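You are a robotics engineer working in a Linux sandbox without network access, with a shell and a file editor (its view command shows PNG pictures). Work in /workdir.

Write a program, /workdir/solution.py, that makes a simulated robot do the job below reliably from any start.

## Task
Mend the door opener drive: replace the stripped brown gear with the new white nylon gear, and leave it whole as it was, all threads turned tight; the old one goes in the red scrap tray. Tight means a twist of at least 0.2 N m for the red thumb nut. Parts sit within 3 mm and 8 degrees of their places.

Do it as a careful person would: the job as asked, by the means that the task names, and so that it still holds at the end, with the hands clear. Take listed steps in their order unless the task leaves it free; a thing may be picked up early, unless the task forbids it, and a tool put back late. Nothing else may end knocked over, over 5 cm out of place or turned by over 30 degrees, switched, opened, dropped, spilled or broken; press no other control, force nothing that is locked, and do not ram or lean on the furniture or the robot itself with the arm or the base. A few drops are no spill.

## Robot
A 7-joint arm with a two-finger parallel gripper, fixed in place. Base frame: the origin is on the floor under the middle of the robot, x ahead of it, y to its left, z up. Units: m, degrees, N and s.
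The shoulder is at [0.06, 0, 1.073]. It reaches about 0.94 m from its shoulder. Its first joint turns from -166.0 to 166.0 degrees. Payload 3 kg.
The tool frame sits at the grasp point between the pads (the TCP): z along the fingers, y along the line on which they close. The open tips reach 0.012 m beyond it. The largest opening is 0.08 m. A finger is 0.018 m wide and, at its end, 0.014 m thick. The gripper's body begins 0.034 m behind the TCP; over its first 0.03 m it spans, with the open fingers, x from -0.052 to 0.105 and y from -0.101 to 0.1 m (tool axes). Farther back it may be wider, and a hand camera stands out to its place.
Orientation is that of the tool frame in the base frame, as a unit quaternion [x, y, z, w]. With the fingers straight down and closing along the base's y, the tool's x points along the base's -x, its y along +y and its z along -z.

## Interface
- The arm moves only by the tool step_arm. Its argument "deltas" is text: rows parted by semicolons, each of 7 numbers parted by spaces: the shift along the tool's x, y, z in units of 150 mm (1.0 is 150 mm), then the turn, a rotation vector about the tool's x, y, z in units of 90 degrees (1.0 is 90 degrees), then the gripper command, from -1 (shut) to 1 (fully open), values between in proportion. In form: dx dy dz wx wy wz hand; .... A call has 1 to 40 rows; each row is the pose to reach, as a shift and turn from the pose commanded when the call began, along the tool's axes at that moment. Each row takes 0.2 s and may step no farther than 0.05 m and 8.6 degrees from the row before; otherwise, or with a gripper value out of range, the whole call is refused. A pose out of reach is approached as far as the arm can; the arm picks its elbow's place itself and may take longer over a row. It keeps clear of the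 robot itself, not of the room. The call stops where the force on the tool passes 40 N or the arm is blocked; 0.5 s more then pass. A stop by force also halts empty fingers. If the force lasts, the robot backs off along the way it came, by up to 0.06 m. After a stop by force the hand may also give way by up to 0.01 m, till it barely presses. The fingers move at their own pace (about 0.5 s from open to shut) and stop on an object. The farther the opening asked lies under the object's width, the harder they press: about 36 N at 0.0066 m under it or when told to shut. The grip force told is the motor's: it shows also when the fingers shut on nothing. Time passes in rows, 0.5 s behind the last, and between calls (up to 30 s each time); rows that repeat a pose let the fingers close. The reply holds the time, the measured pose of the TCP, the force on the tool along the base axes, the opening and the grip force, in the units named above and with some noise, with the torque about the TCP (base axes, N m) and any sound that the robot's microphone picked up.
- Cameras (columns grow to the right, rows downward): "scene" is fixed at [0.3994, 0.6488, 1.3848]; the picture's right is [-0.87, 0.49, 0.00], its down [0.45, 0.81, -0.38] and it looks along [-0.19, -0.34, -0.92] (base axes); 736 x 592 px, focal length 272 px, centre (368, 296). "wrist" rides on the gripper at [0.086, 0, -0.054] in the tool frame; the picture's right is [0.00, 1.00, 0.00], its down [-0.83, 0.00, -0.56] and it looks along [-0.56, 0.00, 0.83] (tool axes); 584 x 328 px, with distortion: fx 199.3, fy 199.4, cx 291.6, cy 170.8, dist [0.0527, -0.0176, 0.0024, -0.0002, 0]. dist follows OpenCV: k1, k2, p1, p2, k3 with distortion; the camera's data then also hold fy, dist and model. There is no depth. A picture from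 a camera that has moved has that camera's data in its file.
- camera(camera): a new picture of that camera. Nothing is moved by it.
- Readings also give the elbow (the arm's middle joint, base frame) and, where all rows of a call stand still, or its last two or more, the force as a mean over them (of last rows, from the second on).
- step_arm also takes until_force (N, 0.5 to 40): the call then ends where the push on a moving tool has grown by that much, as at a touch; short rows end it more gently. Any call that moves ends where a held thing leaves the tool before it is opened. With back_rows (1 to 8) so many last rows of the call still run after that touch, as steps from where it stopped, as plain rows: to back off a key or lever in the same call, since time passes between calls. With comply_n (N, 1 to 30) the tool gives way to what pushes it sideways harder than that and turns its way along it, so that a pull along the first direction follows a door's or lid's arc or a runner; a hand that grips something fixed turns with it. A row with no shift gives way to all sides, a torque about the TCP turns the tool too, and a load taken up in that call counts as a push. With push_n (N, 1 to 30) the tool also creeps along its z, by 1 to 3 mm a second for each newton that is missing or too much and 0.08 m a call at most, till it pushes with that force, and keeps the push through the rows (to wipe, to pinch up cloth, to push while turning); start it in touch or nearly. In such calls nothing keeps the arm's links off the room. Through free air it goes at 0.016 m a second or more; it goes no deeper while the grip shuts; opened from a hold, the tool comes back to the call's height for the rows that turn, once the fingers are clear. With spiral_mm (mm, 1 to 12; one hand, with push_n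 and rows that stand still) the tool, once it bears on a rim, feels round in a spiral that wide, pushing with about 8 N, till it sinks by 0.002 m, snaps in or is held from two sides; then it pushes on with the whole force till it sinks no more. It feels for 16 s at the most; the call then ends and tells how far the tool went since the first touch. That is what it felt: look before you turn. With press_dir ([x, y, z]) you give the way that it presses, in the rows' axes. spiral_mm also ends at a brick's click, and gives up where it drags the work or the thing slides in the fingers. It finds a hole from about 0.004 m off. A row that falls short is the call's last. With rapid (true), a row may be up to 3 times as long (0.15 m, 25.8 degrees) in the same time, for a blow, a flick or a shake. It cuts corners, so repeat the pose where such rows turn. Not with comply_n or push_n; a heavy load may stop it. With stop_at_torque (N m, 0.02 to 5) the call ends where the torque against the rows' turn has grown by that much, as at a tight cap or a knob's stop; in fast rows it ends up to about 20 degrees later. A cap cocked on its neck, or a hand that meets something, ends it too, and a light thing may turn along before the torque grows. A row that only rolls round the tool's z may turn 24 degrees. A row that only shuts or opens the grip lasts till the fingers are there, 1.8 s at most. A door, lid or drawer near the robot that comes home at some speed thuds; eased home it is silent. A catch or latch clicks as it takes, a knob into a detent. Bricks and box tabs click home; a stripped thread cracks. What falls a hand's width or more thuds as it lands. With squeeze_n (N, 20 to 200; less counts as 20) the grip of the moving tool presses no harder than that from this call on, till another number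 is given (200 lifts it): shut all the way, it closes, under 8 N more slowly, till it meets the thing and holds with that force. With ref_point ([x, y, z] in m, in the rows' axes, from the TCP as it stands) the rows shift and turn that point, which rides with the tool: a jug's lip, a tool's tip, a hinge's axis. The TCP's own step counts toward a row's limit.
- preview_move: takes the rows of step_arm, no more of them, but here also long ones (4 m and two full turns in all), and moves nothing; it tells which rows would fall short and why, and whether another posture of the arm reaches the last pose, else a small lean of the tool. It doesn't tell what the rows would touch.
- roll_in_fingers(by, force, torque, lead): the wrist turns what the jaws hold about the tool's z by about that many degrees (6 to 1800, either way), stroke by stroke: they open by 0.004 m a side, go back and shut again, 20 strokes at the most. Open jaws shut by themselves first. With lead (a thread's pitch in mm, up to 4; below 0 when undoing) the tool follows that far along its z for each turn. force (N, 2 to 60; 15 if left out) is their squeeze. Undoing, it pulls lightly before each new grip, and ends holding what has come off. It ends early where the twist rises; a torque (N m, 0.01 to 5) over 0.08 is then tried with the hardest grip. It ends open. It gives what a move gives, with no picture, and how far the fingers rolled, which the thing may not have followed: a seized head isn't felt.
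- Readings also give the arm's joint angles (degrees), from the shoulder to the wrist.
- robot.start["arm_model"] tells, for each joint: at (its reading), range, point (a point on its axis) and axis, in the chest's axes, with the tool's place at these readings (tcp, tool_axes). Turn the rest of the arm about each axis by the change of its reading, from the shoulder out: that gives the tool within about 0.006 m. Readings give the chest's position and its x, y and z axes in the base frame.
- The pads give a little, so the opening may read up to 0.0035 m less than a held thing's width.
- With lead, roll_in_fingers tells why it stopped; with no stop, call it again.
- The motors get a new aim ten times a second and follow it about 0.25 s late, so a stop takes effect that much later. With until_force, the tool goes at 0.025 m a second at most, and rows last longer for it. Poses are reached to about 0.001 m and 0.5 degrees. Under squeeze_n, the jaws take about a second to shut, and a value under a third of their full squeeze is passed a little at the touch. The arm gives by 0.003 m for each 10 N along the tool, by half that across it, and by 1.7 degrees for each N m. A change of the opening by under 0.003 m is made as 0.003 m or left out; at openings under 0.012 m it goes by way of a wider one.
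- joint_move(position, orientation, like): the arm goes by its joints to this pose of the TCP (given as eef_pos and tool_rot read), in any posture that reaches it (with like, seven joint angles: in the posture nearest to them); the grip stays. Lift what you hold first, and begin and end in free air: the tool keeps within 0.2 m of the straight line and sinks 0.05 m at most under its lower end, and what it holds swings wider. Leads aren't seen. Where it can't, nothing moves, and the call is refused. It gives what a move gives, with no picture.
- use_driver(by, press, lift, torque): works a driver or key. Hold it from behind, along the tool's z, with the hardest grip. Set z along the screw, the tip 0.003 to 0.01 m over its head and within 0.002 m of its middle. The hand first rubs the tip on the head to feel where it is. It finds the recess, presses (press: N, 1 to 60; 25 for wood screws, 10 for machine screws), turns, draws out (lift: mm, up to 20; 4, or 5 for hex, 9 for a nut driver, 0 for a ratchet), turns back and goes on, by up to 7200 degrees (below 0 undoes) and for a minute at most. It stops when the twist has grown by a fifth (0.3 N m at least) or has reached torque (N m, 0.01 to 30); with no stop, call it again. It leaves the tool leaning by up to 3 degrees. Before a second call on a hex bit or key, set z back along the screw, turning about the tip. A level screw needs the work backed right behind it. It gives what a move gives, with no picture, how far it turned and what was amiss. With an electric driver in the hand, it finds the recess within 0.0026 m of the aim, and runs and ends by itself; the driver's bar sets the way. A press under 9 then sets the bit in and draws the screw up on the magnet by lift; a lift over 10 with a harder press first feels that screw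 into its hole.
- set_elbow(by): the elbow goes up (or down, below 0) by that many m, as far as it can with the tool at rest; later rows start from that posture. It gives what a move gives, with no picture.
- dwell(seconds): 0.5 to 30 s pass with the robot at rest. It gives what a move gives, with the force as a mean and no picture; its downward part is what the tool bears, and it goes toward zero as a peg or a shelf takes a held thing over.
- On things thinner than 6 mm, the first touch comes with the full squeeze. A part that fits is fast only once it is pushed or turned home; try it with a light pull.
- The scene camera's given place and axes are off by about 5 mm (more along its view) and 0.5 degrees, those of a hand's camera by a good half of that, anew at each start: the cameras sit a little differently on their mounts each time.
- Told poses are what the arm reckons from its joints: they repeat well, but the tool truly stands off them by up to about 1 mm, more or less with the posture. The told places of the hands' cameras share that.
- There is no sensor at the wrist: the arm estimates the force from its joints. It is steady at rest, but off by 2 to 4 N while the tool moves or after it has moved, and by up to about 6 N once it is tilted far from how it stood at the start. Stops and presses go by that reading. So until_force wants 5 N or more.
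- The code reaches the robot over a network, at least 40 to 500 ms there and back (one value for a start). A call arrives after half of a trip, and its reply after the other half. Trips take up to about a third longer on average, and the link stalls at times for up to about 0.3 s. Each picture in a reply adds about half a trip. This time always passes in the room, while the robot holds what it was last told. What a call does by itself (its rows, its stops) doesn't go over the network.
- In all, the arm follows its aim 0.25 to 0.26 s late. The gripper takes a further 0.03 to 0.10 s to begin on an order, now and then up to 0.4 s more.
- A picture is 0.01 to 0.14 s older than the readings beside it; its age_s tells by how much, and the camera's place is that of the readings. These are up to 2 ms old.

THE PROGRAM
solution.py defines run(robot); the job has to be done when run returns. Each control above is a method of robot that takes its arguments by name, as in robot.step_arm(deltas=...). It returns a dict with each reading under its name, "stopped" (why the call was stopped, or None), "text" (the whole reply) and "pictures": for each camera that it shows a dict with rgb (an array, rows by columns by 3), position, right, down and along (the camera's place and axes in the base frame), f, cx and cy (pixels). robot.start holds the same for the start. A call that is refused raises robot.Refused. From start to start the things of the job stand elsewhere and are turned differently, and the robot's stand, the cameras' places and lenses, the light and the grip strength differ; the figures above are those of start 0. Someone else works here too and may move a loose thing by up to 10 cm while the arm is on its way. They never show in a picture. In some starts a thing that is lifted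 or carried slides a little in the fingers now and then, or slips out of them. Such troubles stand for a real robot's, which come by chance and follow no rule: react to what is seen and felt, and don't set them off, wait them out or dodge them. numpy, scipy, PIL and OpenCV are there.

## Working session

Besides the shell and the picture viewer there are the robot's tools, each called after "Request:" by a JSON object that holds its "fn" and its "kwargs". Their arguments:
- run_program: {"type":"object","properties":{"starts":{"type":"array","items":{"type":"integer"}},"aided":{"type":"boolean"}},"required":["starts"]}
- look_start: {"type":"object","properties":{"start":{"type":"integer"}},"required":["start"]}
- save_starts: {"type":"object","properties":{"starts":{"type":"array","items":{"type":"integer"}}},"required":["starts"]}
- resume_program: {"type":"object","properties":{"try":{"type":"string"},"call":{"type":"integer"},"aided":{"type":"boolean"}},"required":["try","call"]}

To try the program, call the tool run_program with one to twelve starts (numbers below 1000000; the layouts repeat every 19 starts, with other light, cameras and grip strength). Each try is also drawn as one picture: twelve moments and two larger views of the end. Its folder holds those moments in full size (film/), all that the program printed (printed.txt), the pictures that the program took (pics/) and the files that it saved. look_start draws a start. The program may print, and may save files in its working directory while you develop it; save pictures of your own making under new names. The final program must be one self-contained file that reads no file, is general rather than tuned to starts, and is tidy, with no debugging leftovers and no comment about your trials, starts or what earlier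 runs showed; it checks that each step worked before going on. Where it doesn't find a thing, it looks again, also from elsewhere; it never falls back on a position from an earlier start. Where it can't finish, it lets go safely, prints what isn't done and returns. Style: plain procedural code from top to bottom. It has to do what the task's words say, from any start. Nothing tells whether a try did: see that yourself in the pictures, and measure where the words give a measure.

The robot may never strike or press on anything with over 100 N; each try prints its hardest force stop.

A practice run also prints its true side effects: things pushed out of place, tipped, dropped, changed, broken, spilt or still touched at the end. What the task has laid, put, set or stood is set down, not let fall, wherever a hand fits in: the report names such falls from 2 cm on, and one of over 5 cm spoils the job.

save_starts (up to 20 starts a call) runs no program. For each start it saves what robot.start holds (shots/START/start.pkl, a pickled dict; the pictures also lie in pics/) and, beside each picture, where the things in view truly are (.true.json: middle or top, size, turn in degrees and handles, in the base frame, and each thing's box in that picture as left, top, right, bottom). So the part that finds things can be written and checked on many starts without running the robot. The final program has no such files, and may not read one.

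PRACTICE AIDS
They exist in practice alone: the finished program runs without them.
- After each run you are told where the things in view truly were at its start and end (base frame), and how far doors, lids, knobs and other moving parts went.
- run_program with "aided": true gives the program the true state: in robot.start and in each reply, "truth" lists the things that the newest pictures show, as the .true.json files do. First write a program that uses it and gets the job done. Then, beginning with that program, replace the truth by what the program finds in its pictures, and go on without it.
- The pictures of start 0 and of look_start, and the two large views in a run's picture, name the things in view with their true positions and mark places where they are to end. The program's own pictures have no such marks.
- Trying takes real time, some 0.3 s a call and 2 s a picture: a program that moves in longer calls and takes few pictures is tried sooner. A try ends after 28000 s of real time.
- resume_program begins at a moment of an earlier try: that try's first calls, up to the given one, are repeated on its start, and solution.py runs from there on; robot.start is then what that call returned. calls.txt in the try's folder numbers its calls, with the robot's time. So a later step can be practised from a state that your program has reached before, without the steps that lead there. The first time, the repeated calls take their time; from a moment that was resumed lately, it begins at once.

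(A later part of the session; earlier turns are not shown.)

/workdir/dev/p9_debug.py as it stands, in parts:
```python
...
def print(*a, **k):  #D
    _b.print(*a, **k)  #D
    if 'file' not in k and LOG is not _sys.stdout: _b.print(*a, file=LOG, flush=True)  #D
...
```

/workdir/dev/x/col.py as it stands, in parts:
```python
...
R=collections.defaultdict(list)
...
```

```bash
cd /workdir; cat dev/p3_motion.py
```

```text
# Moving

def note(reply):
    pose = frame(*reply['eef_pos'])
    pose[:3, :3] = Rotation.from_quat(reply['tool_rot']).as_matrix()
    arm.update(pose=pose, opening=reply['opening'], wrist=-reply['joint angles'][6])
    arm['snapped'] |= 'snap' in reply.get('text', '')
    trace(reply)  #D
    return reply['stopped']


def look(robot):
    view = make_view(robot.camera(camera='wrist')['pictures']['wrist'])
    view = make_view(snap(robot)['pictures']['wrist'])  #D!
    return view


def to_polar(tool):
    """A pose of the tool as radius, azimuth, height, lean about x and y, and the wrist's twist."""
    axis = np.cross([0, 0, -1], tool[:3, 2])
    sine = np.linalg.norm(axis) + 1e-12
    lean = axis / sine * np.degrees(np.arctan2(sine, -tool[2, 2]))
    bearing = azimuth(tool[:3, 3])
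    middle = np.clip(45, arm['wrist'] - 130, arm['wrist'] + 130)
    twist = middle + wrap(yaw_of(motion([0, 0, 0, *-lean]) @ tool) - bearing - 180 - middle)
    return np.array([np.linalg.norm((tool[:3, 3] - SHOULDER)[:2]), bearing, tool[2, 3], *lean[:2],
                     twist])


def from_polar(radius, bearing, height, lean_x=0.0, lean_y=0.0, twist=0.0):
    x, y, _ = apply(frame(*SHOULDER, bearing), [radius, 0, 0])
    return motion([x, y, height, lean_x, lean_y, 0]) @ tool_pose([0, 0, 0], bearing + twist + 180)


def path(start, goal, step):
    """The poses from start to goal, round the robot and within the wrist's range."""
    a, b = to_polar(start), to_polar(goal)
    change = b - a
    length = np.linalg.norm([change[0], max(a[0], b[0]) * np.radians(change[1]), change[2]])
    angle = np.linalg.norm([change[1] + change[5], *change[3:5]])
    count = int(max(length / step, angle / 7.5)) + 1
    return [from_polar(*(a + change * (k + 1) / count)) for k in range(count)]


def gripped(name):
    return -0.002 < arm['opening'] - MODELS[name]['width'] * MM < 0.003


def send(robot, poses, **options):
    """Sends poses as rows of one call, and tells why it stopped, if it did."""
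    rows = [[*step[:3] / 0.15, *step[3:] / 90, np.clip(arm['jaws'] / 0.04 - 1, -1, 1)]
            for step in (difference(arm['pose'], pose) for pose in poses)]
    deltas = '; '.join(' '.join('%.5f' % value for value in row) for row in rows)
    arm['options'] = (len(rows), options)  #D
    stopped = note(robot.step_arm(deltas=deltas, **options))
    for name in held_by('hand'):
        if not gripped(name):
            raise RuntimeError('the %s slipped' % name)
    return stopped


def move(robot, goal, step=0.04):
    """Moves through free air."""
    for _ in range(3):
        poses = path(arm['pose'], goal, step)
        for first in range(0, len(poses), 20):
            part = poses[first:first + 20]
            stopped = send(robot, part + part[-1:])
            if stopped:
                raise RuntimeError('a move was stopped: %s' % stopped)
        if np.linalg.norm((arm['pose'] - goal)[:3, 3]) < 0.0025:
            return
    raise RuntimeError('the arm did not reach its aim')


def feel(robot, goal, force, step=0.002):
    """Moves slowly until the tool meets this force; tells whether it did."""
    poses = path(arm['pose'], goal, step)
    for first in range(0, len(poses), 39):
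        part = poses[first:first + 39]
        if send(robot, part + part[-1:], until_force=force):
            return True
    return False


def set_jaws(robot, opening):
    if abs(opening - arm['jaws']) > 0.001:
        arm['jaws'] = opening
        send(robot, [arm['pose']])


def clearance(tool, opening, name=None, floor=0.0):
    """The least distance from forearm, hand and load to the things and a floor over the bench.

    The named thing is left out. Without a floor, the fingers and the load may touch the bench.
    """
    hand = hand_points(round(opening, 3))
    load = [apply(things[part][1], hull) for part in held_by('hand')
            for hull in MODELS[part]['hulls']]
    points = apply(tool, np.vstack([hand, *load]))
    lowest = (points if floor else apply(tool, hand[hand[:, 2] < -0.03]))[:, 2].min()
    middle, across = wrist(tool)
    radii = np.r_[np.zeros(len(points)), [FOREARM_RADIUS] * 6]
    points = np.vstack([points, middle + np.outer(np.linspace(-0.01, 0.085, 6), across)])
    return min([lowest - bench['height'] - floor]
               + [min(distance(other, pose_of(other), points) - radii) for other in others(name)])


def clear_of_all(tool):
    return clearance(tool, max(arm['opening'], arm['jaws']), floor=0.035) > 0.014


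def travel(robot, goal):
    """Goes up, across and down, as low as clears everything."""
    start = arm['pose']
    for height in np.arange(min(start[2, 3], goal[2, 3]), 1.25, 0.01):
        ends = [raised(pose, max(height - pose[2, 3], 0)) for pose in (start, goal)]
        if all(clear_of_all(pose) for pose in [ends[0], *path(*ends, 0.015)]):
            break
    else:
        raise RuntimeError('there is no free way for the hand')
    for waypoint in [*ends, goal]:
        rest = difference(arm['pose'], waypoint)
        if np.linalg.norm(rest[:3]) > 0.003 or np.linalg.norm(rest[3:]) > 1:
            move(robot, waypoint)


def lift_to_clear(tool, height):
    """The least height over a pose, from this one up, at which the hand is clear of everything."""
    while height < 0.3 and not clear_of_all(raised(tool, height)):
        height += 0.005
    return height


def hover(robot, tool, height):
    travel(robot, raised(tool, lift_to_clear(tool, height)))


# Choosing grips and places

def effort(tool):
    """How awkward a pose is for the arm; infinite where it is out of reach."""
    _, _, _, lean_x, lean_y, twist = to_polar(tool)
    stretch = np.linalg.norm(wrist(tool)[0] - SHOULDER)
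    if not (0.3 < stretch < 0.7155 and -85 < twist < 192):
        return np.inf
    lean = np.hypot(lean_x, lean_y)
    failures = sum(np.abs(difference(tool, blocked) / ([0.03] * 3 + [15] * 3)).max() < 1
                   for blocked in bench['blocked'])
    return (lean + 20 * (lean > 1) + 1000 * max(stretch - 0.695, 0) + abs(twist - 20) / 20
            + 100 * failures)


def easiest(tools, name):
    """Of these poses for the hand at a thing, the easiest that leaves room for the open jaws."""
    tools = sorted((tool for tool in tools if effort(tool) < np.inf), key=effort)
    best, most = None, 0.002
    for tool in tools:
        if clearance(tool, MODELS[name]['jaws'] * MM, name) > most:
            room = min(clearance(raised(tool, height), MODELS[name]['jaws'] * MM, name)
                       for height in (0, 0.03, 0.06, 0.09, 0.12))
            if room > 0.01:
                return tool
            if room > most:
                best, most = tool, room
    if best is None:
        raise RuntimeError('the hand cannot get at the %s' % name)
    return best


def square_grip(name):
    """The tool's pose in the frame of a part that it holds squarely."""
    return tool_pose([0, 0, MODELS[name]['grip'] * MM], 0)


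def seat_turn(name, phase):
    """The turn nearest to the one that suits the hand at which a part's teeth have this phase."""
    turn, pitch = MODELS[name]['turn'], MODELS[name]['pitch']
    return turn + wrap(phase - turn, pitch) if pitch else turn


def grip_pose(name, above=0.0):
    """How to take hold of a thing, or to hang above it; the hand leans only if it has to."""
    holder, local = things[name]
    pose, shape = pose_of(name), MODELS[name]
    if holder == 'drive':
        return turned(pose, seat_turn(name, yaw_of(local)) - yaw_of(local)) @ square_grip(name)
    as_before = pose @ square_grip(name)
    if (name in COVERING and effort(as_before) < 15
            and clearance(as_before, shape['jaws'] * MM, name) > 0.01):
        return as_before
    tools = []
    for lean in LEANS:
        spacing = 3 if lean or name == 'tray' else shape['pitch'] or 15
        pads = pose[:3, 3] + [0, 0, above + (shape['grip'] - 3 + 0.1 * abs(lean)) * MM]
        tools += [tool_pose(pads, yaw_of(pose) + yaw, lean) @ frame(0, 0, -0.003)
                  for yaw in np.arange(0, 359, 180 if name == 'bridge' else spacing)]
    return easiest(tools, name)


def release_pose(name, part):
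    """The tool's pose at which the held part has this pose."""
    return part @ np.linalg.inv(things[name][1])


def free_place(name):
    """The tool's pose that stands the held part on the nearest bare piece of the bench."""
    shape, view = MODELS[name], bench['view']
    _, a, b, corner, _, _ = shape['solids'][0] / MM
    patch = np.array([row[:3] for margin in (-b / 2, 4, 20)
                      for row in rectangle(2 * (a + margin), 2 * (b + margin), 0, 0, 10)])
    wood, footprint = colour_map(view, 'wood'), shape['hulls'][0]
    gaps = {other: 2.3 * shape['solids'][-1, 5] if other == 'white gear' else 0.03
            for other in others(name)}
    points = grid(0.5, 0.015) + [*pose_of('drive')[:2, 3], bench['height']]
    points = points[sample(wood, project(view, points)[None])[0] > 0.5]
    for other, gap in gaps.items():
        points = points[distance(other, pose_of(other), points) > gap + b * MM]
    for blocked in bench['blocked']:
        points = points[np.linalg.norm(points - blocked[:3, 3], axis=1) > 0.08]
    for point in sorted(points, key=lambda point: np.linalg.norm(point - pose_of(name)[:3, 3])):
        for turn in (0, 90, -90, 30, -30, 60, -60, 180):
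            part = frame(*point, front_yaw() + turn)
            tools = [release_pose(name, part), part @ square_grip(name)]
            if (effort(tools[0]) < np.inf and effort(tools[1]) < 10
                    and sample(wood, project(view, apply(part, patch))[None]).min() > 0.4
                    and all(distance(other, pose_of(other), apply(part, footprint)).min() > gap
                            for other, gap in gaps.items())
                    and all(clearance(raised(tool, 0.01), shape['jaws'] * MM) > 0.016
                            for tool in tools)):
                return tools[0]
    raise RuntimeError('there is no free place for the %s' % name)


def tray_place(name):
    """The tool's pose that stands the held part in the tray, on its rim if the hand must lean."""
    tray, tools = pose_of('tray'), []
    for x, y in sorted(itertools.product((0, 0.02, -0.02), (0, 0.007, -0.007)), key=np.linalg.norm):
        for yaw, lean in itertools.product(range(0, 360, 15), LEANS):
            part = tray @ frame(x, y, TRAY_FLOOR, yaw) @ motion([0, 0, 0, 0, -lean, 0])
            low = apply(part, MODELS[name]['hulls'][0])[:, 2].min()
            tools.append(release_pose(name, raised(part, part[2, 3] - low)))
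    return raised(easiest([raised(tool, 0.011) for tool in tools], name), -0.011)
```

```bash
cd /workdir; cat dev/p4_job.py
```

```text
# Finding things

def overview(robot, along=0.0, back=0.11):
    """A picture of the bench from high over the drive's near side."""
    set_jaws(robot, arm['jaws'] if held_by('hand') else 0.08)
    point = apply(frame(*pose_of('drive')[:2, 3], bench['height'], front_yaw()), [back, along, 0.36])
    radius, bearing, height, _, _, twist = to_polar(tool_pose(point, front_yaw()))
    travel(robot, from_polar(np.clip(radius, 0.4, 0.7), bearing, height, twist=twist))
    return look(robot)


def find_drive(robot):
    """Turns about the robot until the drive is in view, then measures it from close by."""
    set_jaws(robot, 0.08)
    view, bearing = look(robot), azimuth(arm['pose'][:3, 3])
    align_camera(view)
    sweep = [bearing + turn for turn in (0, -40, 40, -80, 80, -120, 120, -160, -200)]
    sweep = [from_polar(radius, angle, 1.12) for radius in (0.48, 0.56) for angle in sweep
             if abs(angle) < 150]
    while not spot_drive(view):
        if not sweep:
            raise RuntimeError('the drive was not found')
        travel(robot, sweep.pop(0))
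        view = look(robot)

    bench['view'] = overview(robot)
    follow_drive(bench['view'], 0.012)
    for height in (0.185, 0.2, 0.22):
        travel(robot, tool_pose(pose_of('drive')[:3, 3] + [0, 0, height], front_yaw()))
        view = look(robot)
        ways = []
        for pose in (pose_of('drive'), turned(pose_of('drive'), 180)):
            record_drive(pose)
            pose = track(view, 'drive', pose, 0.006)[0]
            record_drive(pose)
            ways.append((track(view, 'sprocket', pose_of('sprocket'), 0.002)[1], pose))
        score, pose = max(ways, key=lambda way: way[0])
        record_drive(pose)
        debug('ways', [way[0] for way in ways])  #D
        if score > SEEN:
            edges = visible_edges(view, 'drive', pose)
            record_drive(refine(view, edges, pose, [0.003] * 3 + [0, 0, 3], calibrate=True))
            bench['height'] = pose_of('drive')[2, 3]
            debug('mount', difference(np.eye(4), arm['mount']) * ([1000] * 3 + [1] * 3), 'bench', bench['height'] * 1000)  #D
            tell('drive', support(view, placed(pose_of('drive'), edges)))  #D
            return
    raise RuntimeError('the drive does not look as it should')


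def find_leaflet(robot):
    """The leaflet leans behind the drive, where the hand has to keep clear of it."""
    behind = frame(*pose_of('drive')[:3, 3], front_yaw() + 90) @ frame(0, 0.3, 0) @ LEAFLET_STANCE
    for view in itertools.chain([bench['view']], (overview(robot, 0, back) for back in (0, -0.05))):
        for pose in hunt(view, 'leaflet', behind, 0.2, 45, 0.1):
            pose, score = track(view, 'leaflet', pose, 0.01)
            if score > 0.45:
                record('leaflet', 'bench', pose)
                tell('leaflet', score)  #D
                return


def follow_drive(view, radius=0.004):
    """Brings the drive's pose up to date, in case it was nudged."""
    pose, score = track(view, 'drive', pose_of('drive'), radius, rise=0.0003)
    if score < 0.35:
        pose, score = track(view, 'drive', pose_of('drive'), 0.02, 10, 0.0003)
    debug('drive moved', difference(pose_of('drive'), pose) * ([1000] * 3 + [1] * 3), 'edges %.2f' % score)  #D
    if score > 0.35:
        pose[2, 3] = bench['height']
        record('drive', 'bench', pose)


def inspect(robot, name):
    """Measures a thing from over the place where it should be; tells whether it is there."""
    holder, shape = things[name][0], MODELS[name]
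    for above in (0.0, 0.1):
        with contextlib.suppress(RuntimeError):
            tool = grip_pose(name, above)
            break
    else:
        return False
    set_jaws(robot, shape['jaws'] * MM)
    hover(robot, tool, 0.07)
    view = look(robot)
    if holder == 'drive':
        follow_drive(view)
        guess = seat_pose(name, yaw_of(things[name][1]))
        pose, score = track(view, name, guess, 0, rise=0.003)
        if score < 1.5 * SEEN and 'free' in shape:
            higher = track(view, name, guess, 0, rise=shape['free'] * MM)
            pose, score = max((pose, score), higher, key=lambda fit: fit[1])
        debug('   height', (pose[2, 3] - guess[2, 3]) * 1000)  #D
        if pose[2, 3] < guess[2, 3] + 0.004:
            pose[2, 3] = guess[2, 3]
    else:
        pose, score = track(view, name, pose_of(name), 0.015, 6 if shape['pitch'] > 90 else None)
    debug('inspect', name, holder, difference(pose_of(name), pose) * ([1000] * 3 + [1] * 3), 'edges %.2f' % score)  #D
    if score > SEEN:
        record(name, holder, pose)
        tell(name, score)  #D
    return score > SEEN


def locate(robot, name):
    """Looks for a thing where it was last, and then all over the bench."""
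    if name in things and inspect(robot, name):
        return
    last = things.get(name)
    start = pose_of(name if last else 'drive')
    start = frame(*start[:2, 3], bench['height'], yaw_of(start))
    views = (overview(robot, *place) for place in ((0, 0.11), (0.25, 0.1), (-0.25, 0.1), (0, -0.05)))
    for view in itertools.chain([look(robot) if last else bench['view']], views):
        things.pop(name, None)
        for guess in hunt(view, name, start, 0.5):
            record(name, 'bench', guess)
            if inspect(robot, name):
                return
    things.pop(name, None)
    if last:
        things[name] = last
    raise RuntimeError('the %s was not found' % name)


# Handling parts

def take_hold(name):
    """Notes a part as held, midway between the jaws and with the yaw nearest to the tool's."""
    pose, pitch = pose_of(name), MODELS[name]['pitch']
    twist = to_polar(arm['pose'])[[1, 5]].sum() + 180 - yaw_of(pose)
    record(name, 'hand', turned(pose, twist - (wrap(twist, pitch) if pitch else 0)))
    things[name][1][1, 3] = 0.0
    arm['jaws'] = MODELS[name]['width'] * MM - SQUEEZE


def see_in_hand(view, name):
    """The held part's pose in the tool's frame, as a picture shows it."""
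    guess = view['tool'] @ things[name][1]
    pose, score = track(view, name, guess, 0.004, min(MODELS[name]['pitch'] / 2, 6), 0.0)
    debug('in hand', name, difference(guess, pose) * ([1000] * 3 + [1] * 3), 'edges %.2f' % score)  #D
    if score < SEEN:
        raise RuntimeError('the %s sits askew in the fingers' % name)
    return np.linalg.inv(view['tool']) @ pose


def height_over(tool):
    return arm['pose'][2, 3] - tool[2, 3]


def unscrew(robot, name, tool):
    for _ in range(8):
        note(robot.roll_in_fingers(by=-1800, force=30, lead=-THREAD_PITCH))
        if gripped(name):
            return record(name, 'drive', arm['pose'] @ np.linalg.inv(square_grip(name)))
        move(robot, raised(tool, height_over(tool)))
    raise RuntimeError('the %s does not come off' % name)


def tighten(robot, name, tool):
    record(name, 'drive', pose_of(name))
    arm['jaws'] = MODELS[name]['jaws'] * MM
    for _ in range(8):
        stopped = note(robot.roll_in_fingers(by=1800, force=30, torque=NUT_TORQUE,
                                             lead=THREAD_PITCH))
        move(robot, raised(tool, height_over(tool)))
        debug('tighten, high by', height_over(tool) * 1000)  #D
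        if stopped and 'rose to the torque' in stopped:
            if height_over(tool) > 0.005:
                break
            return arm['tight'].add(name)
    raise RuntimeError('the %s does not get tight' % name)


def grasp(robot, name):
    """Takes hold of a part that has just been located."""
    shape, tool = MODELS[name], grip_pose(name)
    hover(robot, tool, 0.07)
    above = raised(tool, shape['solids'][-1, 5] - shape['grip'] * MM + 0.03)
    if any(feel(robot, goal, 8, 0.004) for goal in (above, tool)) and height_over(tool) > 0.002:
        bench['blocked'].append(tool)
        raise RuntimeError('the fingers met something over the %s' % name)
    if name in NUTS and things[name][0] == 'drive':
        arm['tight'].discard(name)
        unscrew(robot, name, tool)
    else:
        set_jaws(robot, shape['width'] * MM - SQUEEZE)
    if not gripped(name):
        raise RuntimeError('the fingers missed the %s' % name)
    take_hold(name)


def let_go(robot, name, holder, pose):
    record(name, holder, pose)
    set_jaws(robot, MODELS[name]['jaws'] * MM)
    move(robot, raised(arm['pose'], 0.04), 0.02)


def set_down(robot, name, holder):
    """Stands the held part on the bench or in the tray."""
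    tool = free_place(name) if holder == 'bench' else tray_place(name)
    hover(robot, tool, 0.03)
    if holder == 'tray':
        pose, score = track(look(robot), 'tray', pose_of('tray'), 0.01)
        debug('tray', difference(pose_of('tray'), pose) * ([1000] * 3 + [1] * 3), 'edges %.2f' % score)  #D
        if score < 0.35:
            raise RuntimeError('the tray is not where it was')
    touched = feel(robot, raised(tool, 0.014), 8, 0.003) or feel(robot, raised(tool, -0.02), 6, 0.001)
    debug('set down', name, touched, 'high by', height_over(tool) * 1000)  #D
    if not touched or height_over(tool) > 0.013:
        bench['blocked'].append(tool)
        raise RuntimeError('the %s finds no stand here' % name)
    part, floor = pose_of(name), bench['height'] + TRAY_FLOOR * (holder == 'tray')
    let_go(robot, name, holder, frame(*part[:2, 3], floor, yaw_of(part)))


def slide_on(robot, name, tool):
    """Lowers the held part onto its pins, rocking or circling it where it hangs."""
    if name == 'bridge':
        # Under a push the arm gives outward, which would wedge the bridge on its four pins
        feel(robot, from_polar(*to_polar(tool) - [0.001, 0, 0.007, 0, 0, 0]), 20)
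    else:
        feel(robot, raised(tool, -0.004), 8)
    rest = MODELS[name].get('rest', 0) * MM
    for _ in range(6):
        height = height_over(tool) - rest
        debug('slide on', name, 'high by', height * 1000, 'off', (arm['pose'] - tool)[:2, 3] * 1000)  #D
        if height < 0.0015:
            return
        feel(robot, raised(arm['pose'], -height - 0.007), 10 if name in NUTS else 18)
        if height_over(tool) - rest < height - 0.001:
            continue
        if height < 0.004:
            return
        if 'gear' in name and height < 0.016:
            rocking = np.linspace(11, 0, 31) * np.sin(np.linspace(0, 4 * np.pi, 31))
            send(robot, [turned(arm['pose'], angle) for angle in rocking], push_n=5)
        else:
            send(robot, [arm['pose']] * 5, push_n=8, spiral_mm=3)
    raise RuntimeError('the %s does not go down to its seat' % name)


def pull_off(robot):
    jaws = arm['jaws']
    set_jaws(robot, 0.0)
    send(robot, path(arm['pose'], raised(arm['pose'], 0.012), 0.004))
    arm['jaws'] = jaws


def press_home(robot, name):
    for force in (24, 34):
        feel(robot, raised(arm['pose'], -0.015), force, 0.001)
        if arm['snapped']:
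            return
    raise RuntimeError('the %s does not snap home' % name)


def fit(robot, name, first_sight):
    """Puts the held part on its seat in the drive, in mesh with the gear before it."""
    free = MODELS[name]['free'] * MM
    driver = {'white gear': 'pinion', 'output gear': 'white gear'}.get(name)
    turn = seat_turn(name, wrap(-wrap(yaw_of(things[driver][1]), 36) / 2, 18) if driver else 0.0)
    hover(robot, release_pose(name, seat_pose(name, turn)), free)
    view = look(robot)
    if name != 'bridge':
        follow_drive(view)
    if np.linalg.norm((see_in_hand(view, name) - first_sight)[:3, 3]) > 0.001:
        raise RuntimeError('the %s slid in the fingers' % name)

    tool = release_pose(name, seat_pose(name, turn))
    hover(robot, tool, free + 0.008)
    move(robot, raised(tool, free), 0.003)
    arm.update(jaws=0.0, snapped=False)
    slide_on(robot, name, tool)
    if name == 'sprocket':
        press_home(robot, name)
        debug('pressed, high by', height_over(tool) * 1000)  #D
    if name in NUTS:
        tighten(robot, name, tool)
    let_go(robot, name, 'drive', seat_pose(name, turn))


def carry(robot, name, holder):
    """Takes a part that has just been located to the bench, the tray or its seat in the drive."""
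    lift = MODELS[name]['free'] * MM if things[name][0] == 'drive' else 0.015
    grasp(robot, name)
    first_sight = see_in_hand(look(robot), name) if holder == 'drive' else None
    if name == 'sprocket' and lift > 0.02:
        pull_off(robot)
    move(robot, raised(arm['pose'], lift), 0.005)
    if holder != 'drive':
        set_down(robot, name, holder)
    elif arm['pose'][2, 2] < -0.999:
        fit(robot, name, first_sight)
    else:
        set_down(robot, name, 'bench')      # nearer, where the hand need not lean


def recover(robot):
    """After a mishap: lifts the hand, and stands on the bench whatever it still holds."""
    for name in held_by('hand'):
        part = pose_of(name)
        if gripped(name):
            continue
        if np.linalg.norm((part - seat_pose(name))[:2, 3]) < 0.004:
            record(name, 'drive', seat_pose(name))
        else:
            record(name, 'bench', frame(*part[:2, 3], bench['height'], yaw_of(part)))
    if not held_by('hand'):
        set_jaws(robot, min(arm['opening'] + 0.014, 0.08))
    move(robot, raised(arm['pose'], lift_to_clear(arm['pose'], 0.0)), 0.005)
    for name in held_by('hand'):
        set_down(robot, name, 'bench')


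def in_place(name, holder):
    if things[name][0] != holder:
        return False
    if holder != 'drive':
        return True
    height = (pose_of(name) - seat_pose(name))[2, 3]
    return height < 0.002 and (name not in NUTS or name in arm['tight'])


def bring(robot, name, holder):
    """Moves a part to the bench, the tray or the drive, until a look shows that it is there."""
    mishap = False
    for _ in range(8):
        try:
            if mishap:
                recover(robot)
                mishap = False
            if holder == 'tray':
                locate(robot, 'tray')
            locate(robot, name)
            if in_place(name, holder):
                return
            carry(robot, name, holder)
        except (RuntimeError, robot.Refused) as trouble:
            print('Trying again: %s.' % trouble)
            debug('mishap', trouble)  #D
            mishap = True
    raise RuntimeError('the %s could not be brought to the %s' % (name, holder))


def withdraw(robot):
    """Puts down what the hand still holds, and takes the hand clear of the work."""
    for _ in range(3):
        try:
            recover(robot)
            return travel(robot, from_polar(0.45, azimuth(arm['pose'][:3, 3]), 1.1))
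        except (RuntimeError, robot.Refused) as trouble:
            print('The hand is not clear yet: %s.' % trouble)


def run(robot):
    things.clear()
    bench.update(height=BENCH_HEIGHT, blocked=[])
    arm.update(mount=np.eye(4), jaws=0.08, tight=set(), snapped=False)
    note(robot.start)
    steps = ([(name, 'bench') for name in COVERING] + [('brown gear', 'tray')]
             + [(name, 'drive') for name in ('white gear', *reversed(COVERING))])
    try:
        if not restore(steps):  #D
            find_drive(robot)  #D>
            find_leaflet(robot)  #D>
            locate(robot, 'tray')  #D>
            locate(robot, 'white gear')  #D>
        while steps:
            checkpoint(steps)  #D
            if steps[0][0] == 'white gear':
                inspect(robot, 'pinion')
            bring(robot, *steps[0])
            steps.pop(0)
        print('The drive is mended and the old gear is in the scrap tray.')
    except (RuntimeError, robot.Refused) as trouble:
        print('Stopped: %s.' % trouble)
        print('Not done: %s.' % ', '.join('%s to the %s' % step for step in steps))
    withdraw(robot)
    finish()  #D
```

```bash
cd /workdir; cat dev/p9_debug.py dev/build.py dev/exp.py dev/x/e3.py dev/ov.py dev/d.py dev/ed.py dev/mis.py; cat dev/x/col.py; ls runs; nproc
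```

```text
import pickle, base64, time, copy  #D
DEV = dict(calls=-1, truth={}, pics=[], state=None, last=None)  #D
import sys as _sys, os as _os, builtins as _b  #D
LOG = _sys.stdout if __name__ == 'sol' else open('log.txt', 'w')  #D
def print(*a, **k):  #D
    _b.print(*a, **k)  #D
    if 'file' not in k and LOG is not _sys.stdout: _b.print(*a, file=LOG, flush=True)  #D
np.set_printoptions(precision=2, suppress=True, linewidth=200)  #D
def debug(*words):  #D
    print('  [%.0f #%d]' % (arm.get('t', 0), DEV['calls']), *[('%.2f' % w if isinstance(w, float) else w) for w in words], file=LOG, flush=True)  #D
def trace(reply):  #D
    DEV['calls'] += 1  #D
    arm['t'] = reply.get('t', 0)  #D
    DEV['model'] = reply.get('arm_model') or DEV.get('model')  #D
    if DEV['model'] and 'drive' in things:  #D
        T, m = np.eye(4), DEV['model']  #D
        for at, q, p, a in list(zip(m['at'], reply['joint angles'], m['point'], m['axis']))[:6]:  #D
            c, ax = apply(T, p) + reply['chest position'], T[:3, :3] @ a  #D
            T = T @ motion([*p, *np.array(a) * (q - at)]) @ frame(*-np.array(p))  #D
        room = min(distance(o, pose_of(o), c + np.outer(np.linspace(-0.01, 0.085, 8), ax)).min() for o in others(None)) - 0.055  #D
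        if room < 0.03: debug('FOREARM', room * 1000, reply['joint angles'])  #D
    skip = ('t', 'eef_pos', 'tool_rot', 'ft_force', 'torque', 'opening', 'grasp_force', 'joint angles', 'elbow', 'chest position', 'chest axes', "joints allow a turn about the tool's z of", 'truth')  #D
    extra = [l[:300] for l in reply.get('text', '').split('\n') if l.split(':')[0] not in skip + ('stops so far', 'mean force')]  #D
    opts = arm.pop('options', None)  #D
    if (extra or reply.get('stopped') or (opts and (opts[1] or opts[0] == 1))) and DEV['calls'] > 0:  #D
        debug('   reply', opts, 'z %.1f' % (reply['eef_pos'][2] * 1000), 'F', reply['ft_force'], 'T', reply['torque'], 'open', '%.1f' % (reply['opening'] * 1000), 'g', reply.get('grasp_force'), extra)  #D
def snap(robot):  #D
    reply = robot.camera(camera='wrist')  #D
    DEV['calls'] += 1  #D
    DEV['truth'] = reply.get('truth') or []  #D
    DEV['pics'].append(dict(call=DEV['calls'], pic=reply['pictures']['wrist'], things=copy.deepcopy(things), arm=copy.deepcopy(arm), height=bench['height'], truth=DEV['truth']))  #D
    return reply  #D
def tell(name, score):  #D
    key = {'drive': 'door opener', 'tray': 'red scrap', 'white gear': 'white', 'brown gear': 'brown', 'collar': 'collar'}.get(name, 'nut' if name in NUTS else name)  #D
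    pose = pose_of(name)  #D
    rows = [t for t in DEV['truth'] if key in t['name'] and 'foot_top_z' in t]  #D
    if rows:  #D
        t = min(rows, key=lambda t: np.linalg.norm(pose[:2, 3] - t['centre'][:2]))  #D
        debug('   truth', name, np.r_[(pose[:2, 3] - t['centre'][:2]) * 1000, (pose[2, 3] - t['foot_top_z'][0]) * 1000, wrap(yaw_of(pose) - t['yaw'], MODELS[name]['pitch'] or 1e-9)].round(1), 'tilt', t['tilt'], 'edges', float(score))  #D
def checkpoint(steps):  #D
    debug('STEP', steps[0], 'left', len(steps))  #D
    pickle.dump((things, arm, bench['height'], {k: v for k, v in bench['view'].items() if k not in ('soft', 'field', 'free', 'camera', 'tool')}, len(steps), DEV['calls']), open('state%d.pkl' % len(steps), 'wb'))  #D
def restore(steps):  #D
    if not DEV['state']:  #D
        return False  #D
    a, b, bench['height'], picture, left, DEV['calls'] = pickle.loads(base64.b64decode(DEV['state']))  #D
    things.update(a); now = dict(arm); arm.update(b, opening=0.08); bench['view'] = make_view(picture); arm.update(pose=now['pose'], opening=now['opening'])  #D
    del steps[:len(steps) - left]  #D
    return True  #D
def finish():  #D
    pickle.dump(DEV['pics'], open('pics.pkl', 'wb'))  #D
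import sys,re,base64
parts=[open('/workdir/dev/%s.py'%p).read() for p in ('p1_shapes','p2_vision','p3_motion','p4_job','p9_debug')]
src=''.join(parts); lines=src.split('\n'); mode=sys.argv[1]
out=[]
if mode=='final':
    for l in ''.join(parts[:4]).split('\n'):
        if l.endswith('#D') or l.endswith('#D!'): continue
        out.append(l[4:-5] if l.endswith('#D>') else l)
    src='\n'.join(out).replace("    view = make_view(robot.camera(camera='wrist')['pictures']['wrist'])\n    return view","    return make_view(robot.camera(camera='wrist')['pictures']['wrist'])")
    open('/workdir/solution.py','w').write(src)
else:
    for l in lines:
        if l.endswith('#D!'): out.pop()
        out.append(l)
    src='\n'.join(out); open('/workdir/dev/sol.py','w').write(src)
    if len(sys.argv)>2: src+="\nDEV['state']=%r\n"%base64.b64encode(open(sys.argv[2],'rb').read())
    if mode=='dev': open('/workdir/solution.py','w').write(src)
import sys,subprocess
subprocess.run(['python3','/workdir/dev/build.py','dev']+sys.argv[2:])
open('/workdir/solution.py','a').write('\n'+open(sys.argv[1]).read())
def fk(model,reply):
    T=np.eye(4); out=[]
    for at,q,p,a in zip(model['at'],reply['joint angles'],model['point'],model['axis']):
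        p=np.array(p); a=np.array(a)
        out.append((apply(T,p)+reply['chest position'],T[:3,:3]@a))
        T=T@motion([*p,*a*(q-at)])@frame(*-p)
    return out,apply(T,model['tcp'])+reply['chest position']
def wclear(c,a):
    pts=np.array([c+a*t for t in np.linspace(-0.01,0.085,8)])
    return min(distance(o,pose_of(o),pts).min() for o in others(None))-0.055
def run(robot):
    things.clear(); arm.update(mount=np.eye(4), jaws=0.08, tight=set(),snapped=False); note(robot.start); restore([0]*14)
    arm['jaws']=0.044
    model=robot.start.get('arm_model') or MODEL
    real=robot.step_arm; last={}
    class W:
        def step_arm(s,**k): last['r']=real(**k); return last['r']
    w=W(); g=pose_of('white gear'); b=azimuth(g[:3,3]); Rm=frame(0,0,0,-b)[:3,:3]
    def rep(tag):
        r=last['r']; J,tcp=fk(model,r); c,a=J[5]; t=arm['pose']
        fl=t[:3,3]-0.2065*t[:3,2]; ac=np.cross(fl-SHOULDER,t[:3,2]); ac/=np.linalg.norm(ac); pc=fl-0.088*np.cross(t[:3,2],ac)
        print(' ',tag,np.round(r['joint angles']).astype(int),'W-pred',(Rm@(c-pc)*1000).round(),'ax',(Rm@a).round(2),'pred',(Rm@ac).round(2),'str %.3f/%.3f'%(np.linalg.norm(c-SHOULDER),np.linalg.norm(pc-SHOULDER)),'clr %.0f/%.0f'%(wclear(c,a)*1e3,wclear(pc,ac)*1e3),'hand %.0f'%(clearance(t,0.044,'white gear')*1e3))
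        return wclear(c,a)
    for twist,lean in ((142,38),(180,26),(192,26),(0,-26),(20,-26),(30,-28)):
        tool=tool_pose(g[:3,3]+[0,0,0.028],b+180+twist,lean)@frame(0,0,-0.003)
        print(twist,lean)
        try:
            travel(w,raised(tool,0.17)); h=0.17; c=rep('170')
            while h>0.02 and c>0.022:
                nh=max(h-min(0.05,c-0.012),0.02)
                if clearance(raised(tool,nh),0.044,'white gear')<0.008: break
                h=nh; move(w,raised(tool,h),0.01); c=rep('%3.0f'%(h*1e3))
        except RuntimeError as e: print(e,last['r']['text'][-200:].replace('\n',' '))
        try: move(w,raised(arm['pose'],0.17-(arm['pose'][2,3]-tool[2,3])),0.02)
        except RuntimeError as e: print(e)
MODEL={'at': [15.13, -35.3, 0.36, 152.34, 0.21, 62.99, 15.31], 'range': [[-164.0, 164.0], [-99.0, 99.0], [-164.0, 164.0], [6.0, 174.0], [-164.0, 164.0], [-33.0, 179.0], [-209.0, 119.0]], 'point': [[0.06, 0.0, 0.0], [0.06, 0.0, 0.0], [-0.1163, -0.0477, 0.2579], [-0.0514, -0.0296, 0.3056], [0.3146, 0.071, 0.2045], [0.3146, 0.071, 0.2045], [0.3994, 0.0942, 0.0975]], 'axis': [[0.0, 0.0, 1.0], [-0.261, 0.9653, 0.0], [-0.5578, -0.1508, 0.8162], [-0.266, 0.964, -0.0037], [0.8591, 0.2353, -0.4546], [-0.2644, 0.9644, -0.0004], [-0.0003, -0.0005, -1.0]], 'slides': [False, False, False, False, False, False, False], 'tcp': [0.3994, 0.0942, -0.0025], 'tool_axes': [[-1.0, -0.0004, 0.0003], [-0.0004, 1.0, -0.0005], [-0.0003, -0.0005, -1.0]]}
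# usage: ov.py run:call:name[:raw] ...   overlays of the recorded pose on the picture
import sys; sys.path.insert(0,'/workdir/dev')
from t4 import *
import functools
@functools.lru_cache(None)
def pics(d): return {p['call']:p for p in pickle.load(open(f'/workdir/runs/{d}/pics.pkl','rb'))}
if __name__=='__main__':
  ims=[]
  for a in sys.argv[1:]:
    d,c,*n=a.split(':'); v=setup(pics(d)[int(c)])
    if not n: ims.append(v['rgb'][...,::-1].copy()); continue
    n=[k for k in MODELS if k.startswith(n[0])][0]; pose=pose_of(n)
    px=project(v,apply(pose,visible_edges(v,n,pose)[:,:3]))
    lo=np.maximum(px.min(0)-14,0).astype(int); hi=np.minimum(px.max(0)+14,[584,328]).astype(int); box=(*lo,*hi); sc=max(1,int(420/(hi-lo).max()))
    ims+= [draw(v,px[:0],sc,box),draw(v,px,sc,box)]
  sheet(ims,width=1800)
import json, pickle, cv2, numpy as np, sys
sys.path.insert(0, '/workdir/dev'); sys.path.insert(0, '/workdir')
from scipy.spatial.transform import Rotation
al = np.array([-0.56, 0, 0.83]); al /= np.linalg.norm(al)
def load(path):
    j = json.load(open(path + '.json'))
    j['rgb'] = cv2.cvtColor(cv2.imread(path + '.png'), cv2.COLOR_BGR2RGB)
    return j
def toolpose(st):
    T = np.eye(4); T[:3, :3] = Rotation.from_quat(st['tool_rot']).as_matrix(); T[:3, 3] = st['eef_pos']; return T
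def log(s):
    return pickle.load(open(f'/workdir/runs/{"011" if s <= 12 else "012"}_start{s}/log.pkl', 'rb'))
def draw(view, px, scale=3, box=None, col=(0, 255, 0), gamma=1.0, extra=()):
    im = (255 * (view['rgb'][..., ::-1] / 255.) ** gamma).astype(np.uint8)
    if box is None:
        lo = np.maximum(px.min(0) - 12, 0).astype(int); hi = np.minimum(px.max(0) + 12, [584, 328]).astype(int); box = (*lo, *hi)
    x0, y0, x1, y1 = box
    im = cv2.resize(im[y0:y1, x0:x1], None, fx=scale, fy=scale, interpolation=cv2.INTER_CUBIC)
    for pp, c in [(px, col)] + list(extra):
        for p in pp:
            q = ((p - [x0, y0] + 0.5) * scale - 0.5) * 16
            cv2.circle(im, (int(q[0]), int(q[1])), 20, c, -1, cv2.LINE_AA, 4)
    return im
def sheet(ims, out='/workdir/pics/m.png', width=1900):
    rows, cur = [], []
    for i in ims:
        if cur and sum(c.shape[1] for c in cur) + i.shape[1] > width: rows.append(cur); cur = []
        cur.append(i)
    rows.append(cur); R = []
    for r in rows:
        h = max(i.shape[0] for i in r)
        R.append(np.hstack([cv2.copyMakeBorder(i, 0, h - i.shape[0], 0, 2, 0) for i in r]))
    w = max(r.shape[1] for r in R)
    cv2.imwrite(out, np.vstack([cv2.copyMakeBorder(r, 0, 2, 0, w - r.shape[1], 0) for r in R]))
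def sub(f,a,b,n=1):
    f='/workdir/dev/'+{1:'p1_shapes',2:'p2_vision',3:'p3_motion',4:'p4_job',9:'p9_debug'}.get(f,f)+'.py'
    s=open(f).read(); assert a in s,(f,a); open(f,'w').write(s.replace(a,b,n))
# where did the part truly lie after each mishap (drive frame)
import sys,re; sys.path.insert(0,'/workdir/dev')
from ov import *
for d in sys.argv[1:]:
    P=pics(d); lines=open(f'/workdir/runs/{d}/log.txt').read().split('\n'); last=None
    for i,l in enumerate(lines):
        m=re.match(r'\s*\[(\d+) #(\d+)\] mishap (.*)',l)
        if not m or m.group(3)==last: continue
        last=m.group(3); c=int(m.group(2)); nx=[k for k in P if k>c][:1]
        if 'not found' in last or 'cannot get' in last: print(d,c,last); continue
        name=[n for n in MODELS if n in last and n!='drive']
        z=re.search(r' z ([\d.]+)',lines[i-2]); txt=''
        tg=[int(re.match(r'\s*\[(\d+)',x).group(1)) for x in lines[:i] if re.search(r'reply \(1, \{\}\)|come off',x)]
        if name and nx:
            key={'white gear':'white','brown gear':'brown'}.get(name[0],'nut' if name[0] in NUTS else name[0])
            for k in [k for k in P if k>c][:4]:
                p=P[k]; setup(p); D=np.linalg.inv(pose_of('drive'))
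                rows=[t for t in p['truth'] if key in t['name'] and 'tilt' in t]
                if rows: txt='pic %d '%k+' ; '.join('%s tilt %d'%((apply(D,t['centre'])*1000).round().astype(int),t['tilt']) for t in rows); break
        print(d,c,last,'| %ss after grip'%(int(m.group(1))-tg[-1]),'tcp h',z and round(float(z.group(1))-740),txt)
import sys; sys.path.insert(0,'/workdir/dev')
from ov import *
import collections,glob,os
import matplotlib; matplotlib.use('Agg'); import matplotlib.pyplot as plt
R=collections.defaultdict(list)
def chans(view):
    logs = np.log(cv2.GaussianBlur(np.float32(view['rgb']), (0, 0), 0.8) + 8)
    red, blue, light = logs[..., 0] - logs[..., 1], logs[..., 2] - logs[..., 1], logs[..., 1]
    wood = (red - blue > 0.35) & (red < 0.5)
    return np.dstack([c - np.median(c[wood]) for c in (red, blue, light)])
for d in sorted(glob.glob('/workdir/runs/02[01]_*')+glob.glob('/workdir/runs/018_*')):
    P=pickle.load(open(d+'/pics.pkl','rb'))
    for p in P[4::2]:
        v=setup(p); C=chans(v); cam=v['camera'][:3,3]
        lab=np.zeros(v['free'].shape,np.uint8); names=[]
        items=[(n,i,apply(pose_of(n),h)) for n in things for i,h in enumerate(MODELS[n]['hulls'])]
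        for n,i,h in sorted(items,key=lambda t:t[2][:,2].max()):
            if apply(np.linalg.inv(v['camera']),h)[:,2].min()<0.03 and n!='drive' and n!='leaflet': continue
            names.append(('nut' if n in NUTS else n)+(str(i) if n=='output gear' or n=='drive' and i<1 else ''))
            cv2.fillConvexPoly(lab,cv2.convexHull(np.int32(np.clip(project(v,h),-3000,3000))),len(names))
        for k,n in enumerate(['rest']+names):
            m=(cv2.erode(np.uint8(lab==k),np.ones((5,5)))>0)&(v['free']>0)
            if m.sum()>30: x=C[m]; R[n].append(x[np.random.randint(0,len(x),25)])
fig,ax=plt.subplots(4,7,figsize=(18,10))
for j,n in enumerate(['rest','drive0','sprocket','output gear0','output gear2','pinion','bridge','white gear','brown gear','collar','nut','tray','leaflet','output gear3']):
    x=np.vstack(R[n]); a=ax[2*(j//7),j%7]; b=ax[2*(j//7)+1,j%7]
    a.plot(x[:,1]-x[:,0],x[:,2],',',alpha=.5); a.set_title(n); a.set_xlim(-1,1.6); a.set_ylim(-1.5,1); a.grid(); 
    b.plot(x[:,1],x[:,0],',',alpha=.5); b.set_xlim(-.8,.9); b.set_ylim(-.7,1); b.grid()
plt.tight_layout(); plt.savefig('/workdir/pics/m.png',dpi=95)
002_start0
003_start0
004_start0
005_start0
006_start0
007_start0
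008_start0
009_start0
010_start0
011_start1
011_start10
011_start11
011_start12
011_start2
011_start3
011_start4
011_start5
011_start6
011_start7
011_start8
011_start9
012_start13
012_start14
012_start15
012_start16
012_start17
012_start18
012_start19
013_start1
013_start2
014_start2
015_start1
016_start1
017_start1
017_start13
017_start3
017_start4
018_start16
018_start19
018_start4
018_start5
018_start6
018_start7
018_start8
018_start9
019_start16
020_start29
020_start30
020_start31
020_start32
020_start35
020_start36
020_start37
020_start38
021_start16
021_start30
021_start32
021_start35
2
```

```bash
cd /workdir; cat dev/fake.py; cat dev/lg.py; ls runs/020_start35 runs/020_start35/pics | head -30
```

```text
import sys,time; sys.path.insert(0,'/workdir/dev')
from d import *; import sol as S
from sol import *
import os; os.chdir('/tmp')
class R:
    class Refused(Exception): pass
    def __init__(s,L): s.L=L; s.P=toolpose(L[0]['state']); s.o=0.08; s.t=0; s.start=s.rep(); s.n=0; s.minc=1
    def rep(s,st=None): return dict(eef_pos=s.P[:3,3].copy(),tool_rot=Rotation.from_matrix(s.P[:3,:3]).as_quat(),opening=s.o,stopped=st,t=s.t,ft_force=0,torque=0,text='snap',**{'joint angles':[0]*7})
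    def step_arm(s,deltas,**k):
        rows=np.array([[float(x) for x in r.split()] for r in deltas.split(';')]); assert len(rows)<=40
        prev=np.eye(4)
        for r in rows:
            M=motion(np.r_[r[:3]*.15,r[3:6]*90]); d=difference(prev,M); prev=M
            assert np.linalg.norm(d[:3])<=0.05 and np.linalg.norm(d[3:])<=8.6,d
            if S.effort(s.P@M)==np.inf: print('UNREACH',to_polar(s.P@M))
        s.P=s.P@M; s.t+=0.5+0.2*len(rows); s.o=(r[6]+1)*0.04; s.n+=1
        if cur[0] and s.o<MODELS[cur[0]]['width']*MM: s.o=MODELS[cur[0]]['width']*MM
        return s.rep()
    def roll_in_fingers(s,by,**k):
        s.o=0.027 if by<0 else 0.042; return s.rep('rose to the torque')
    def camera(s,camera):
        s.t+=0.3; return dict(pictures=dict(wrist=s.L[1]['pic']))
cur=[None]; real_bring=S.bring; real_feel=S.feel
def bring(robot,name,holder):
    cur[0]=name; t0=time.time(); real_bring(robot,name,holder)
    if 0: l=np.linalg.inv(pose_of('drive'))@pose_of(name); out.append('%s(%d,%d,%d)'%(name[:8],l[0,3]*1e3,l[1,3]*1e3,yaw_of(l)))
S.bring=bring
def feel(robot,goal,force,step=0.002):
    real_feel(robot,raised(goal,{6:0.02,8:0.004*(step==0.002),24:0.015,20:0.007}[force]),force,step); return force==6
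S.feel=feel
real_easiest=S.easiest
def easiest(tools,name):
    t=real_easiest(tools,name); p=to_polar(t); k='%s tw%.0f lean%.0f str%.3f clr%.0f|'%(name[:5],p[5],np.hypot(*p[3:5]),np.linalg.norm(wrist(t)[0]-SHOULDER),clearance(t,MODELS[name]['jaws']*MM,name)*1e3)
    if np.hypot(*p[3:5])>1 and k not in out: out.append(k)
    return t
S.easiest=easiest
S.debug=lambda *a:None; S.checkpoint=lambda *a:None; S.finish=lambda:None
for s in map(int,sys.argv[1:]):
    L=log(s); T={t['name']:t for l in L for t in l['truth']}; out=[]
    P=lambda n: frame(*T[n]['centre'][:2],.74,T[n]['yaw'])
    S.spot_drive=lambda v: record_drive(P('door opener drive')) or True
    S.track=lambda v,n,g,*a,**k:(g,0.6 if n!='sprocket' or abs(wrap(yaw_of(pose_of('drive'))-T['door opener drive']['yaw']))<90 else 0)
    S.refine=lambda v,e,p,*a,**k:p
    S.align_camera=lambda v:0
    S.hunt=lambda v,n,*a:[{'leaflet':lambda:P('leaflet')@LEAFLET_STANCE,'tray':lambda:P('red scrap tray'),'white gear':lambda:P('white nylon gear')}[n]()]
    r=R(L); t0=time.time(); run(r); print(s,'t %.0f calls %d cpu %.0f'%(r.t,r.n,time.time()-t0),*out,flush=True)
import sys,re,os
d=sys.argv[1]; f=d+'/log.txt' if os.path.exists(d+'/log.txt') else d+'/printed.txt'
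lo,hi=(int(sys.argv[2]),int(sys.argv[3])) if len(sys.argv)>3 else (0,99999); pat=sys.argv[4] if len(sys.argv)>4 else '.'
n=0
for l in open(f):
    m=re.match(r'\s*\[(\d+) #(\d+)\]',l)
    if m: n=int(m.group(2))
    if not lo<=n<=hi: continue
    l=l.replace("the force on the tool changed by as much as was asked; the commanded pose now lies on the row's line, as far along as the tool got",'FORCE')
    l=re.sub(r"'mean force: [^']*',? ?",'',l); l=re.sub(r"'stops so far[^']*',? ?",'',l)
    if re.search(r'reply \(1, \{\}\).*\[\]$',l) : continue
    l=re.sub(r' +',' ',l).replace('until_force','uf').replace('[ ','[').replace('-0. ','0 ').replace('0. ','0 ').replace("'",'').replace('stopped in row','@')
    if re.search(pat,l): print(l.rstrip()[:260])
runs/020_start35:
calls.txt
film
film.png
log.txt
pics
pics.pkl
printed.txt
solution.py
state10.pkl
state11.pkl
state12.pkl
state13.pkl
state14.pkl
state2.pkl
state3.pkl
state4.pkl
state5.pkl
state6.pkl
state7.pkl
state8.pkl
state9.pkl

runs/020_start35/pics:
000_scene.json
000_scene.png
000_wrist.json
000_wrist.png
001_wrist.json
001_wrist.png
```

```bash
cd /workdir; python3 dev/build.py lib; python3 - <<'E'
s=open('dev/x/col.py').read()
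s=s.replace("import matplotlib; matplotlib.use('Agg'); import matplotlib.pyplot as plt\n","")
s=s[:s.index('fig,ax')]+'''
pickle.dump(dict(R),open('/tmp/col.pkl','wb'))
for n in ['rest','drive0','sprocket','output gear0','output gear2','output gear3','pinion','bridge','white gear','brown gear','collar','nut','tray','leaflet']:
    x=np.vstack(R[n]); x=np.c_[x,x[:,1]-x[:,0]]
    print('%-13s'%n,len(x),*['%s %s'%(k,' '.join('%5.2f'%v for v in np.percentile(x[:,i],[5,25,50,75,95]))) for i,k in enumerate(['red','| blue','| light','| b-r'])])
'''
open('dev/x/col.py','w').write(s)
E
cat dev/t4.py | head -20; time python3 dev/x/col.py
```

```text
import sys,time; sys.path.insert(0,'/workdir/dev')
from d import *; import sol as S
from sol import *
K=np.array([1000]*3+[1]*3)
def setup(p):
    things.clear(); things.update(p['things']); arm.update(p['arm']); bench['height']=p['height']; bench['blocked']=[]; return make_view(p['pic'])
if __name__=='__main__':
  for d in sys.argv[1:]:
    for p in pickle.load(open(f'/workdir/runs/{d}/pics.pkl','rb')):
        v=setup(p)
        for n in held_by('hand'):
            sq=v['tool']@np.linalg.inv(square_grip(n)); dr=v['tool']@things[n][1]
            a,sa=track(v,n,dr,0.004,min(MODELS[n]['pitch']/2,6),0.0)
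            e=visible_edges(v,n,a); b=refine(v,e,a,[.003,.003,.003,0,0,3*(MODELS[n]['pitch']>0)]); c=refine(v,e,b,[.003,.003,.003,1,3,3*(MODELS[n]['pitch']>0)])
            f=lambda q:(difference(sq,q)*K)
            print(p['call'],n[:8].ljust(8),'dead',f(dr)[[0,1,2,5]].round(1),'zfix',f(a)[[0,1,5]].round(1),'%.2f'%sa,'zfree',f(b)[[0,2]].round(1),'tilt',f(c)[[0,2,3,4]].round(1),'%.2f'%support(v,placed(c,e)))
rest          13775 red -0.14 -0.02 -0.00  0.01  0.03 | blue -0.05 -0.02  0.01  0.05  0.23 | light -0.37 -0.10  0.02  0.11  0.28 | b-r -0.07 -0.02  0.01  0.07  0.36
drive0        13050 red -0.30 -0.27 -0.25 -0.09  0.01 | blue -0.03  0.18  0.35  0.37  0.40 | light -1.27 -0.69 -0.37 -0.13  0.08 | b-r -0.04  0.28  0.61  0.65  0.69
sprocket      17425 red -0.19 -0.17 -0.14 -0.08 -0.01 | blue  0.02  0.15  0.23  0.27  0.30 | light -1.36 -0.87 -0.57 -0.30  0.08 | b-r  0.04  0.23  0.38  0.44  0.49
output gear0  5800 red -0.23 -0.18 -0.16 -0.14 -0.04 | blue  0.11  0.26  0.29  0.31  0.36 | light -1.73 -1.22 -0.91 -0.71 -0.35 | b-r  0.16  0.40  0.45  0.49  0.58
output gear2  4900 red -0.18 -0.17 -0.15 -0.12 -0.09 | blue  0.21  0.25  0.27  0.29  0.32 | light -1.36 -1.14 -1.00 -0.73  0.15 | b-r  0.31  0.39  0.42  0.44  0.48
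output gear3  4475 red -0.19 -0.18 -0.16 -0.12 -0.06 | blue  0.09  0.18  0.23  0.26  0.29 | light -0.75 -0.46 -0.13  0.18  0.49 | b-r  0.15  0.29  0.39  0.44  0.48
pinion        5050 red -0.27 -0.23 -0.19 -0.17 -0.15 | blue  0.19  0.24  0.27  0.32  0.37 | light -1.13 -0.89 -0.58 -0.26  0.11 | b-r  0.35  0.41  0.47  0.55  0.63
bridge        7100 red -0.19 -0.18 -0.17 -0.16 -0.05 | blue  0.09  0.23  0.25  0.27  0.29 | light -0.66  0.06  0.37  0.55  0.67 | b-r  0.14  0.39  0.42  0.45  0.48
white gear    14825 red -0.18 -0.16 -0.15 -0.13  0.00 | blue -0.00  0.19  0.22  0.24  0.26 | light -0.54 -0.14  0.09  0.42  0.68 | b-r -0.00  0.32  0.37  0.40  0.43
brown gear    6700 red -0.12  0.03  0.07  0.14  0.23 | blue -0.28 -0.15 -0.04  0.03  0.24 | light -1.43 -1.05 -0.71 -0.30  0.00 | b-r -0.49 -0.30 -0.12 -0.01  0.36
collar        2700 red -0.00  0.04  0.07  0.14  0.22 | blue -0.81 -0.57 -0.43 -0.33 -0.18 | light -1.25 -0.66 -0.36 -0.13  0.30 | b-r -1.02 -0.71 -0.50 -0.37 -0.20
nut           13275 red  0.06  0.56  0.69  0.76  0.85 | blue -0.02  0.08  0.13  0.18  0.22 | light -1.40 -0.98 -0.64 -0.46 -0.20 | b-r -0.79 -0.65 -0.55 -0.39 -0.03
tray          8425 red  0.06  0.41  0.51  0.62  0.69 | blue -0.09 -0.00  0.05  0.10  0.16 | light -1.33 -0.96 -0.72 -0.50 -0.20 | b-r -0.75 -0.61 -0.46 -0.31 -0.03
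leaflet       11250 red -0.26 -0.17 -0.15 -0.14  0.00 | blue  0.06  0.22  0.24  0.25  0.34 | light -0.70 -0.22  0.30  0.51  0.61 | b-r  0.02  0.36  0.39  0.42  0.60
real	0m16.272s
user	0m15.806s
sys	0m0.455s
```

```bash
cd /workdir; python3 dev/ov.py 020_start35:56 020_start30:166 020_start32:174 021_start32:258 020_start30:167 020_start32:177
```

```text
Traceback (most recent call last):
  File "/workdir/dev/ov.py", line 10, in <module>
    d,c,*n=a.split(':'); v=setup(pics(d)[int(c)])
                                 ~~~~~~~^^^^^^^^
KeyError: 167
```

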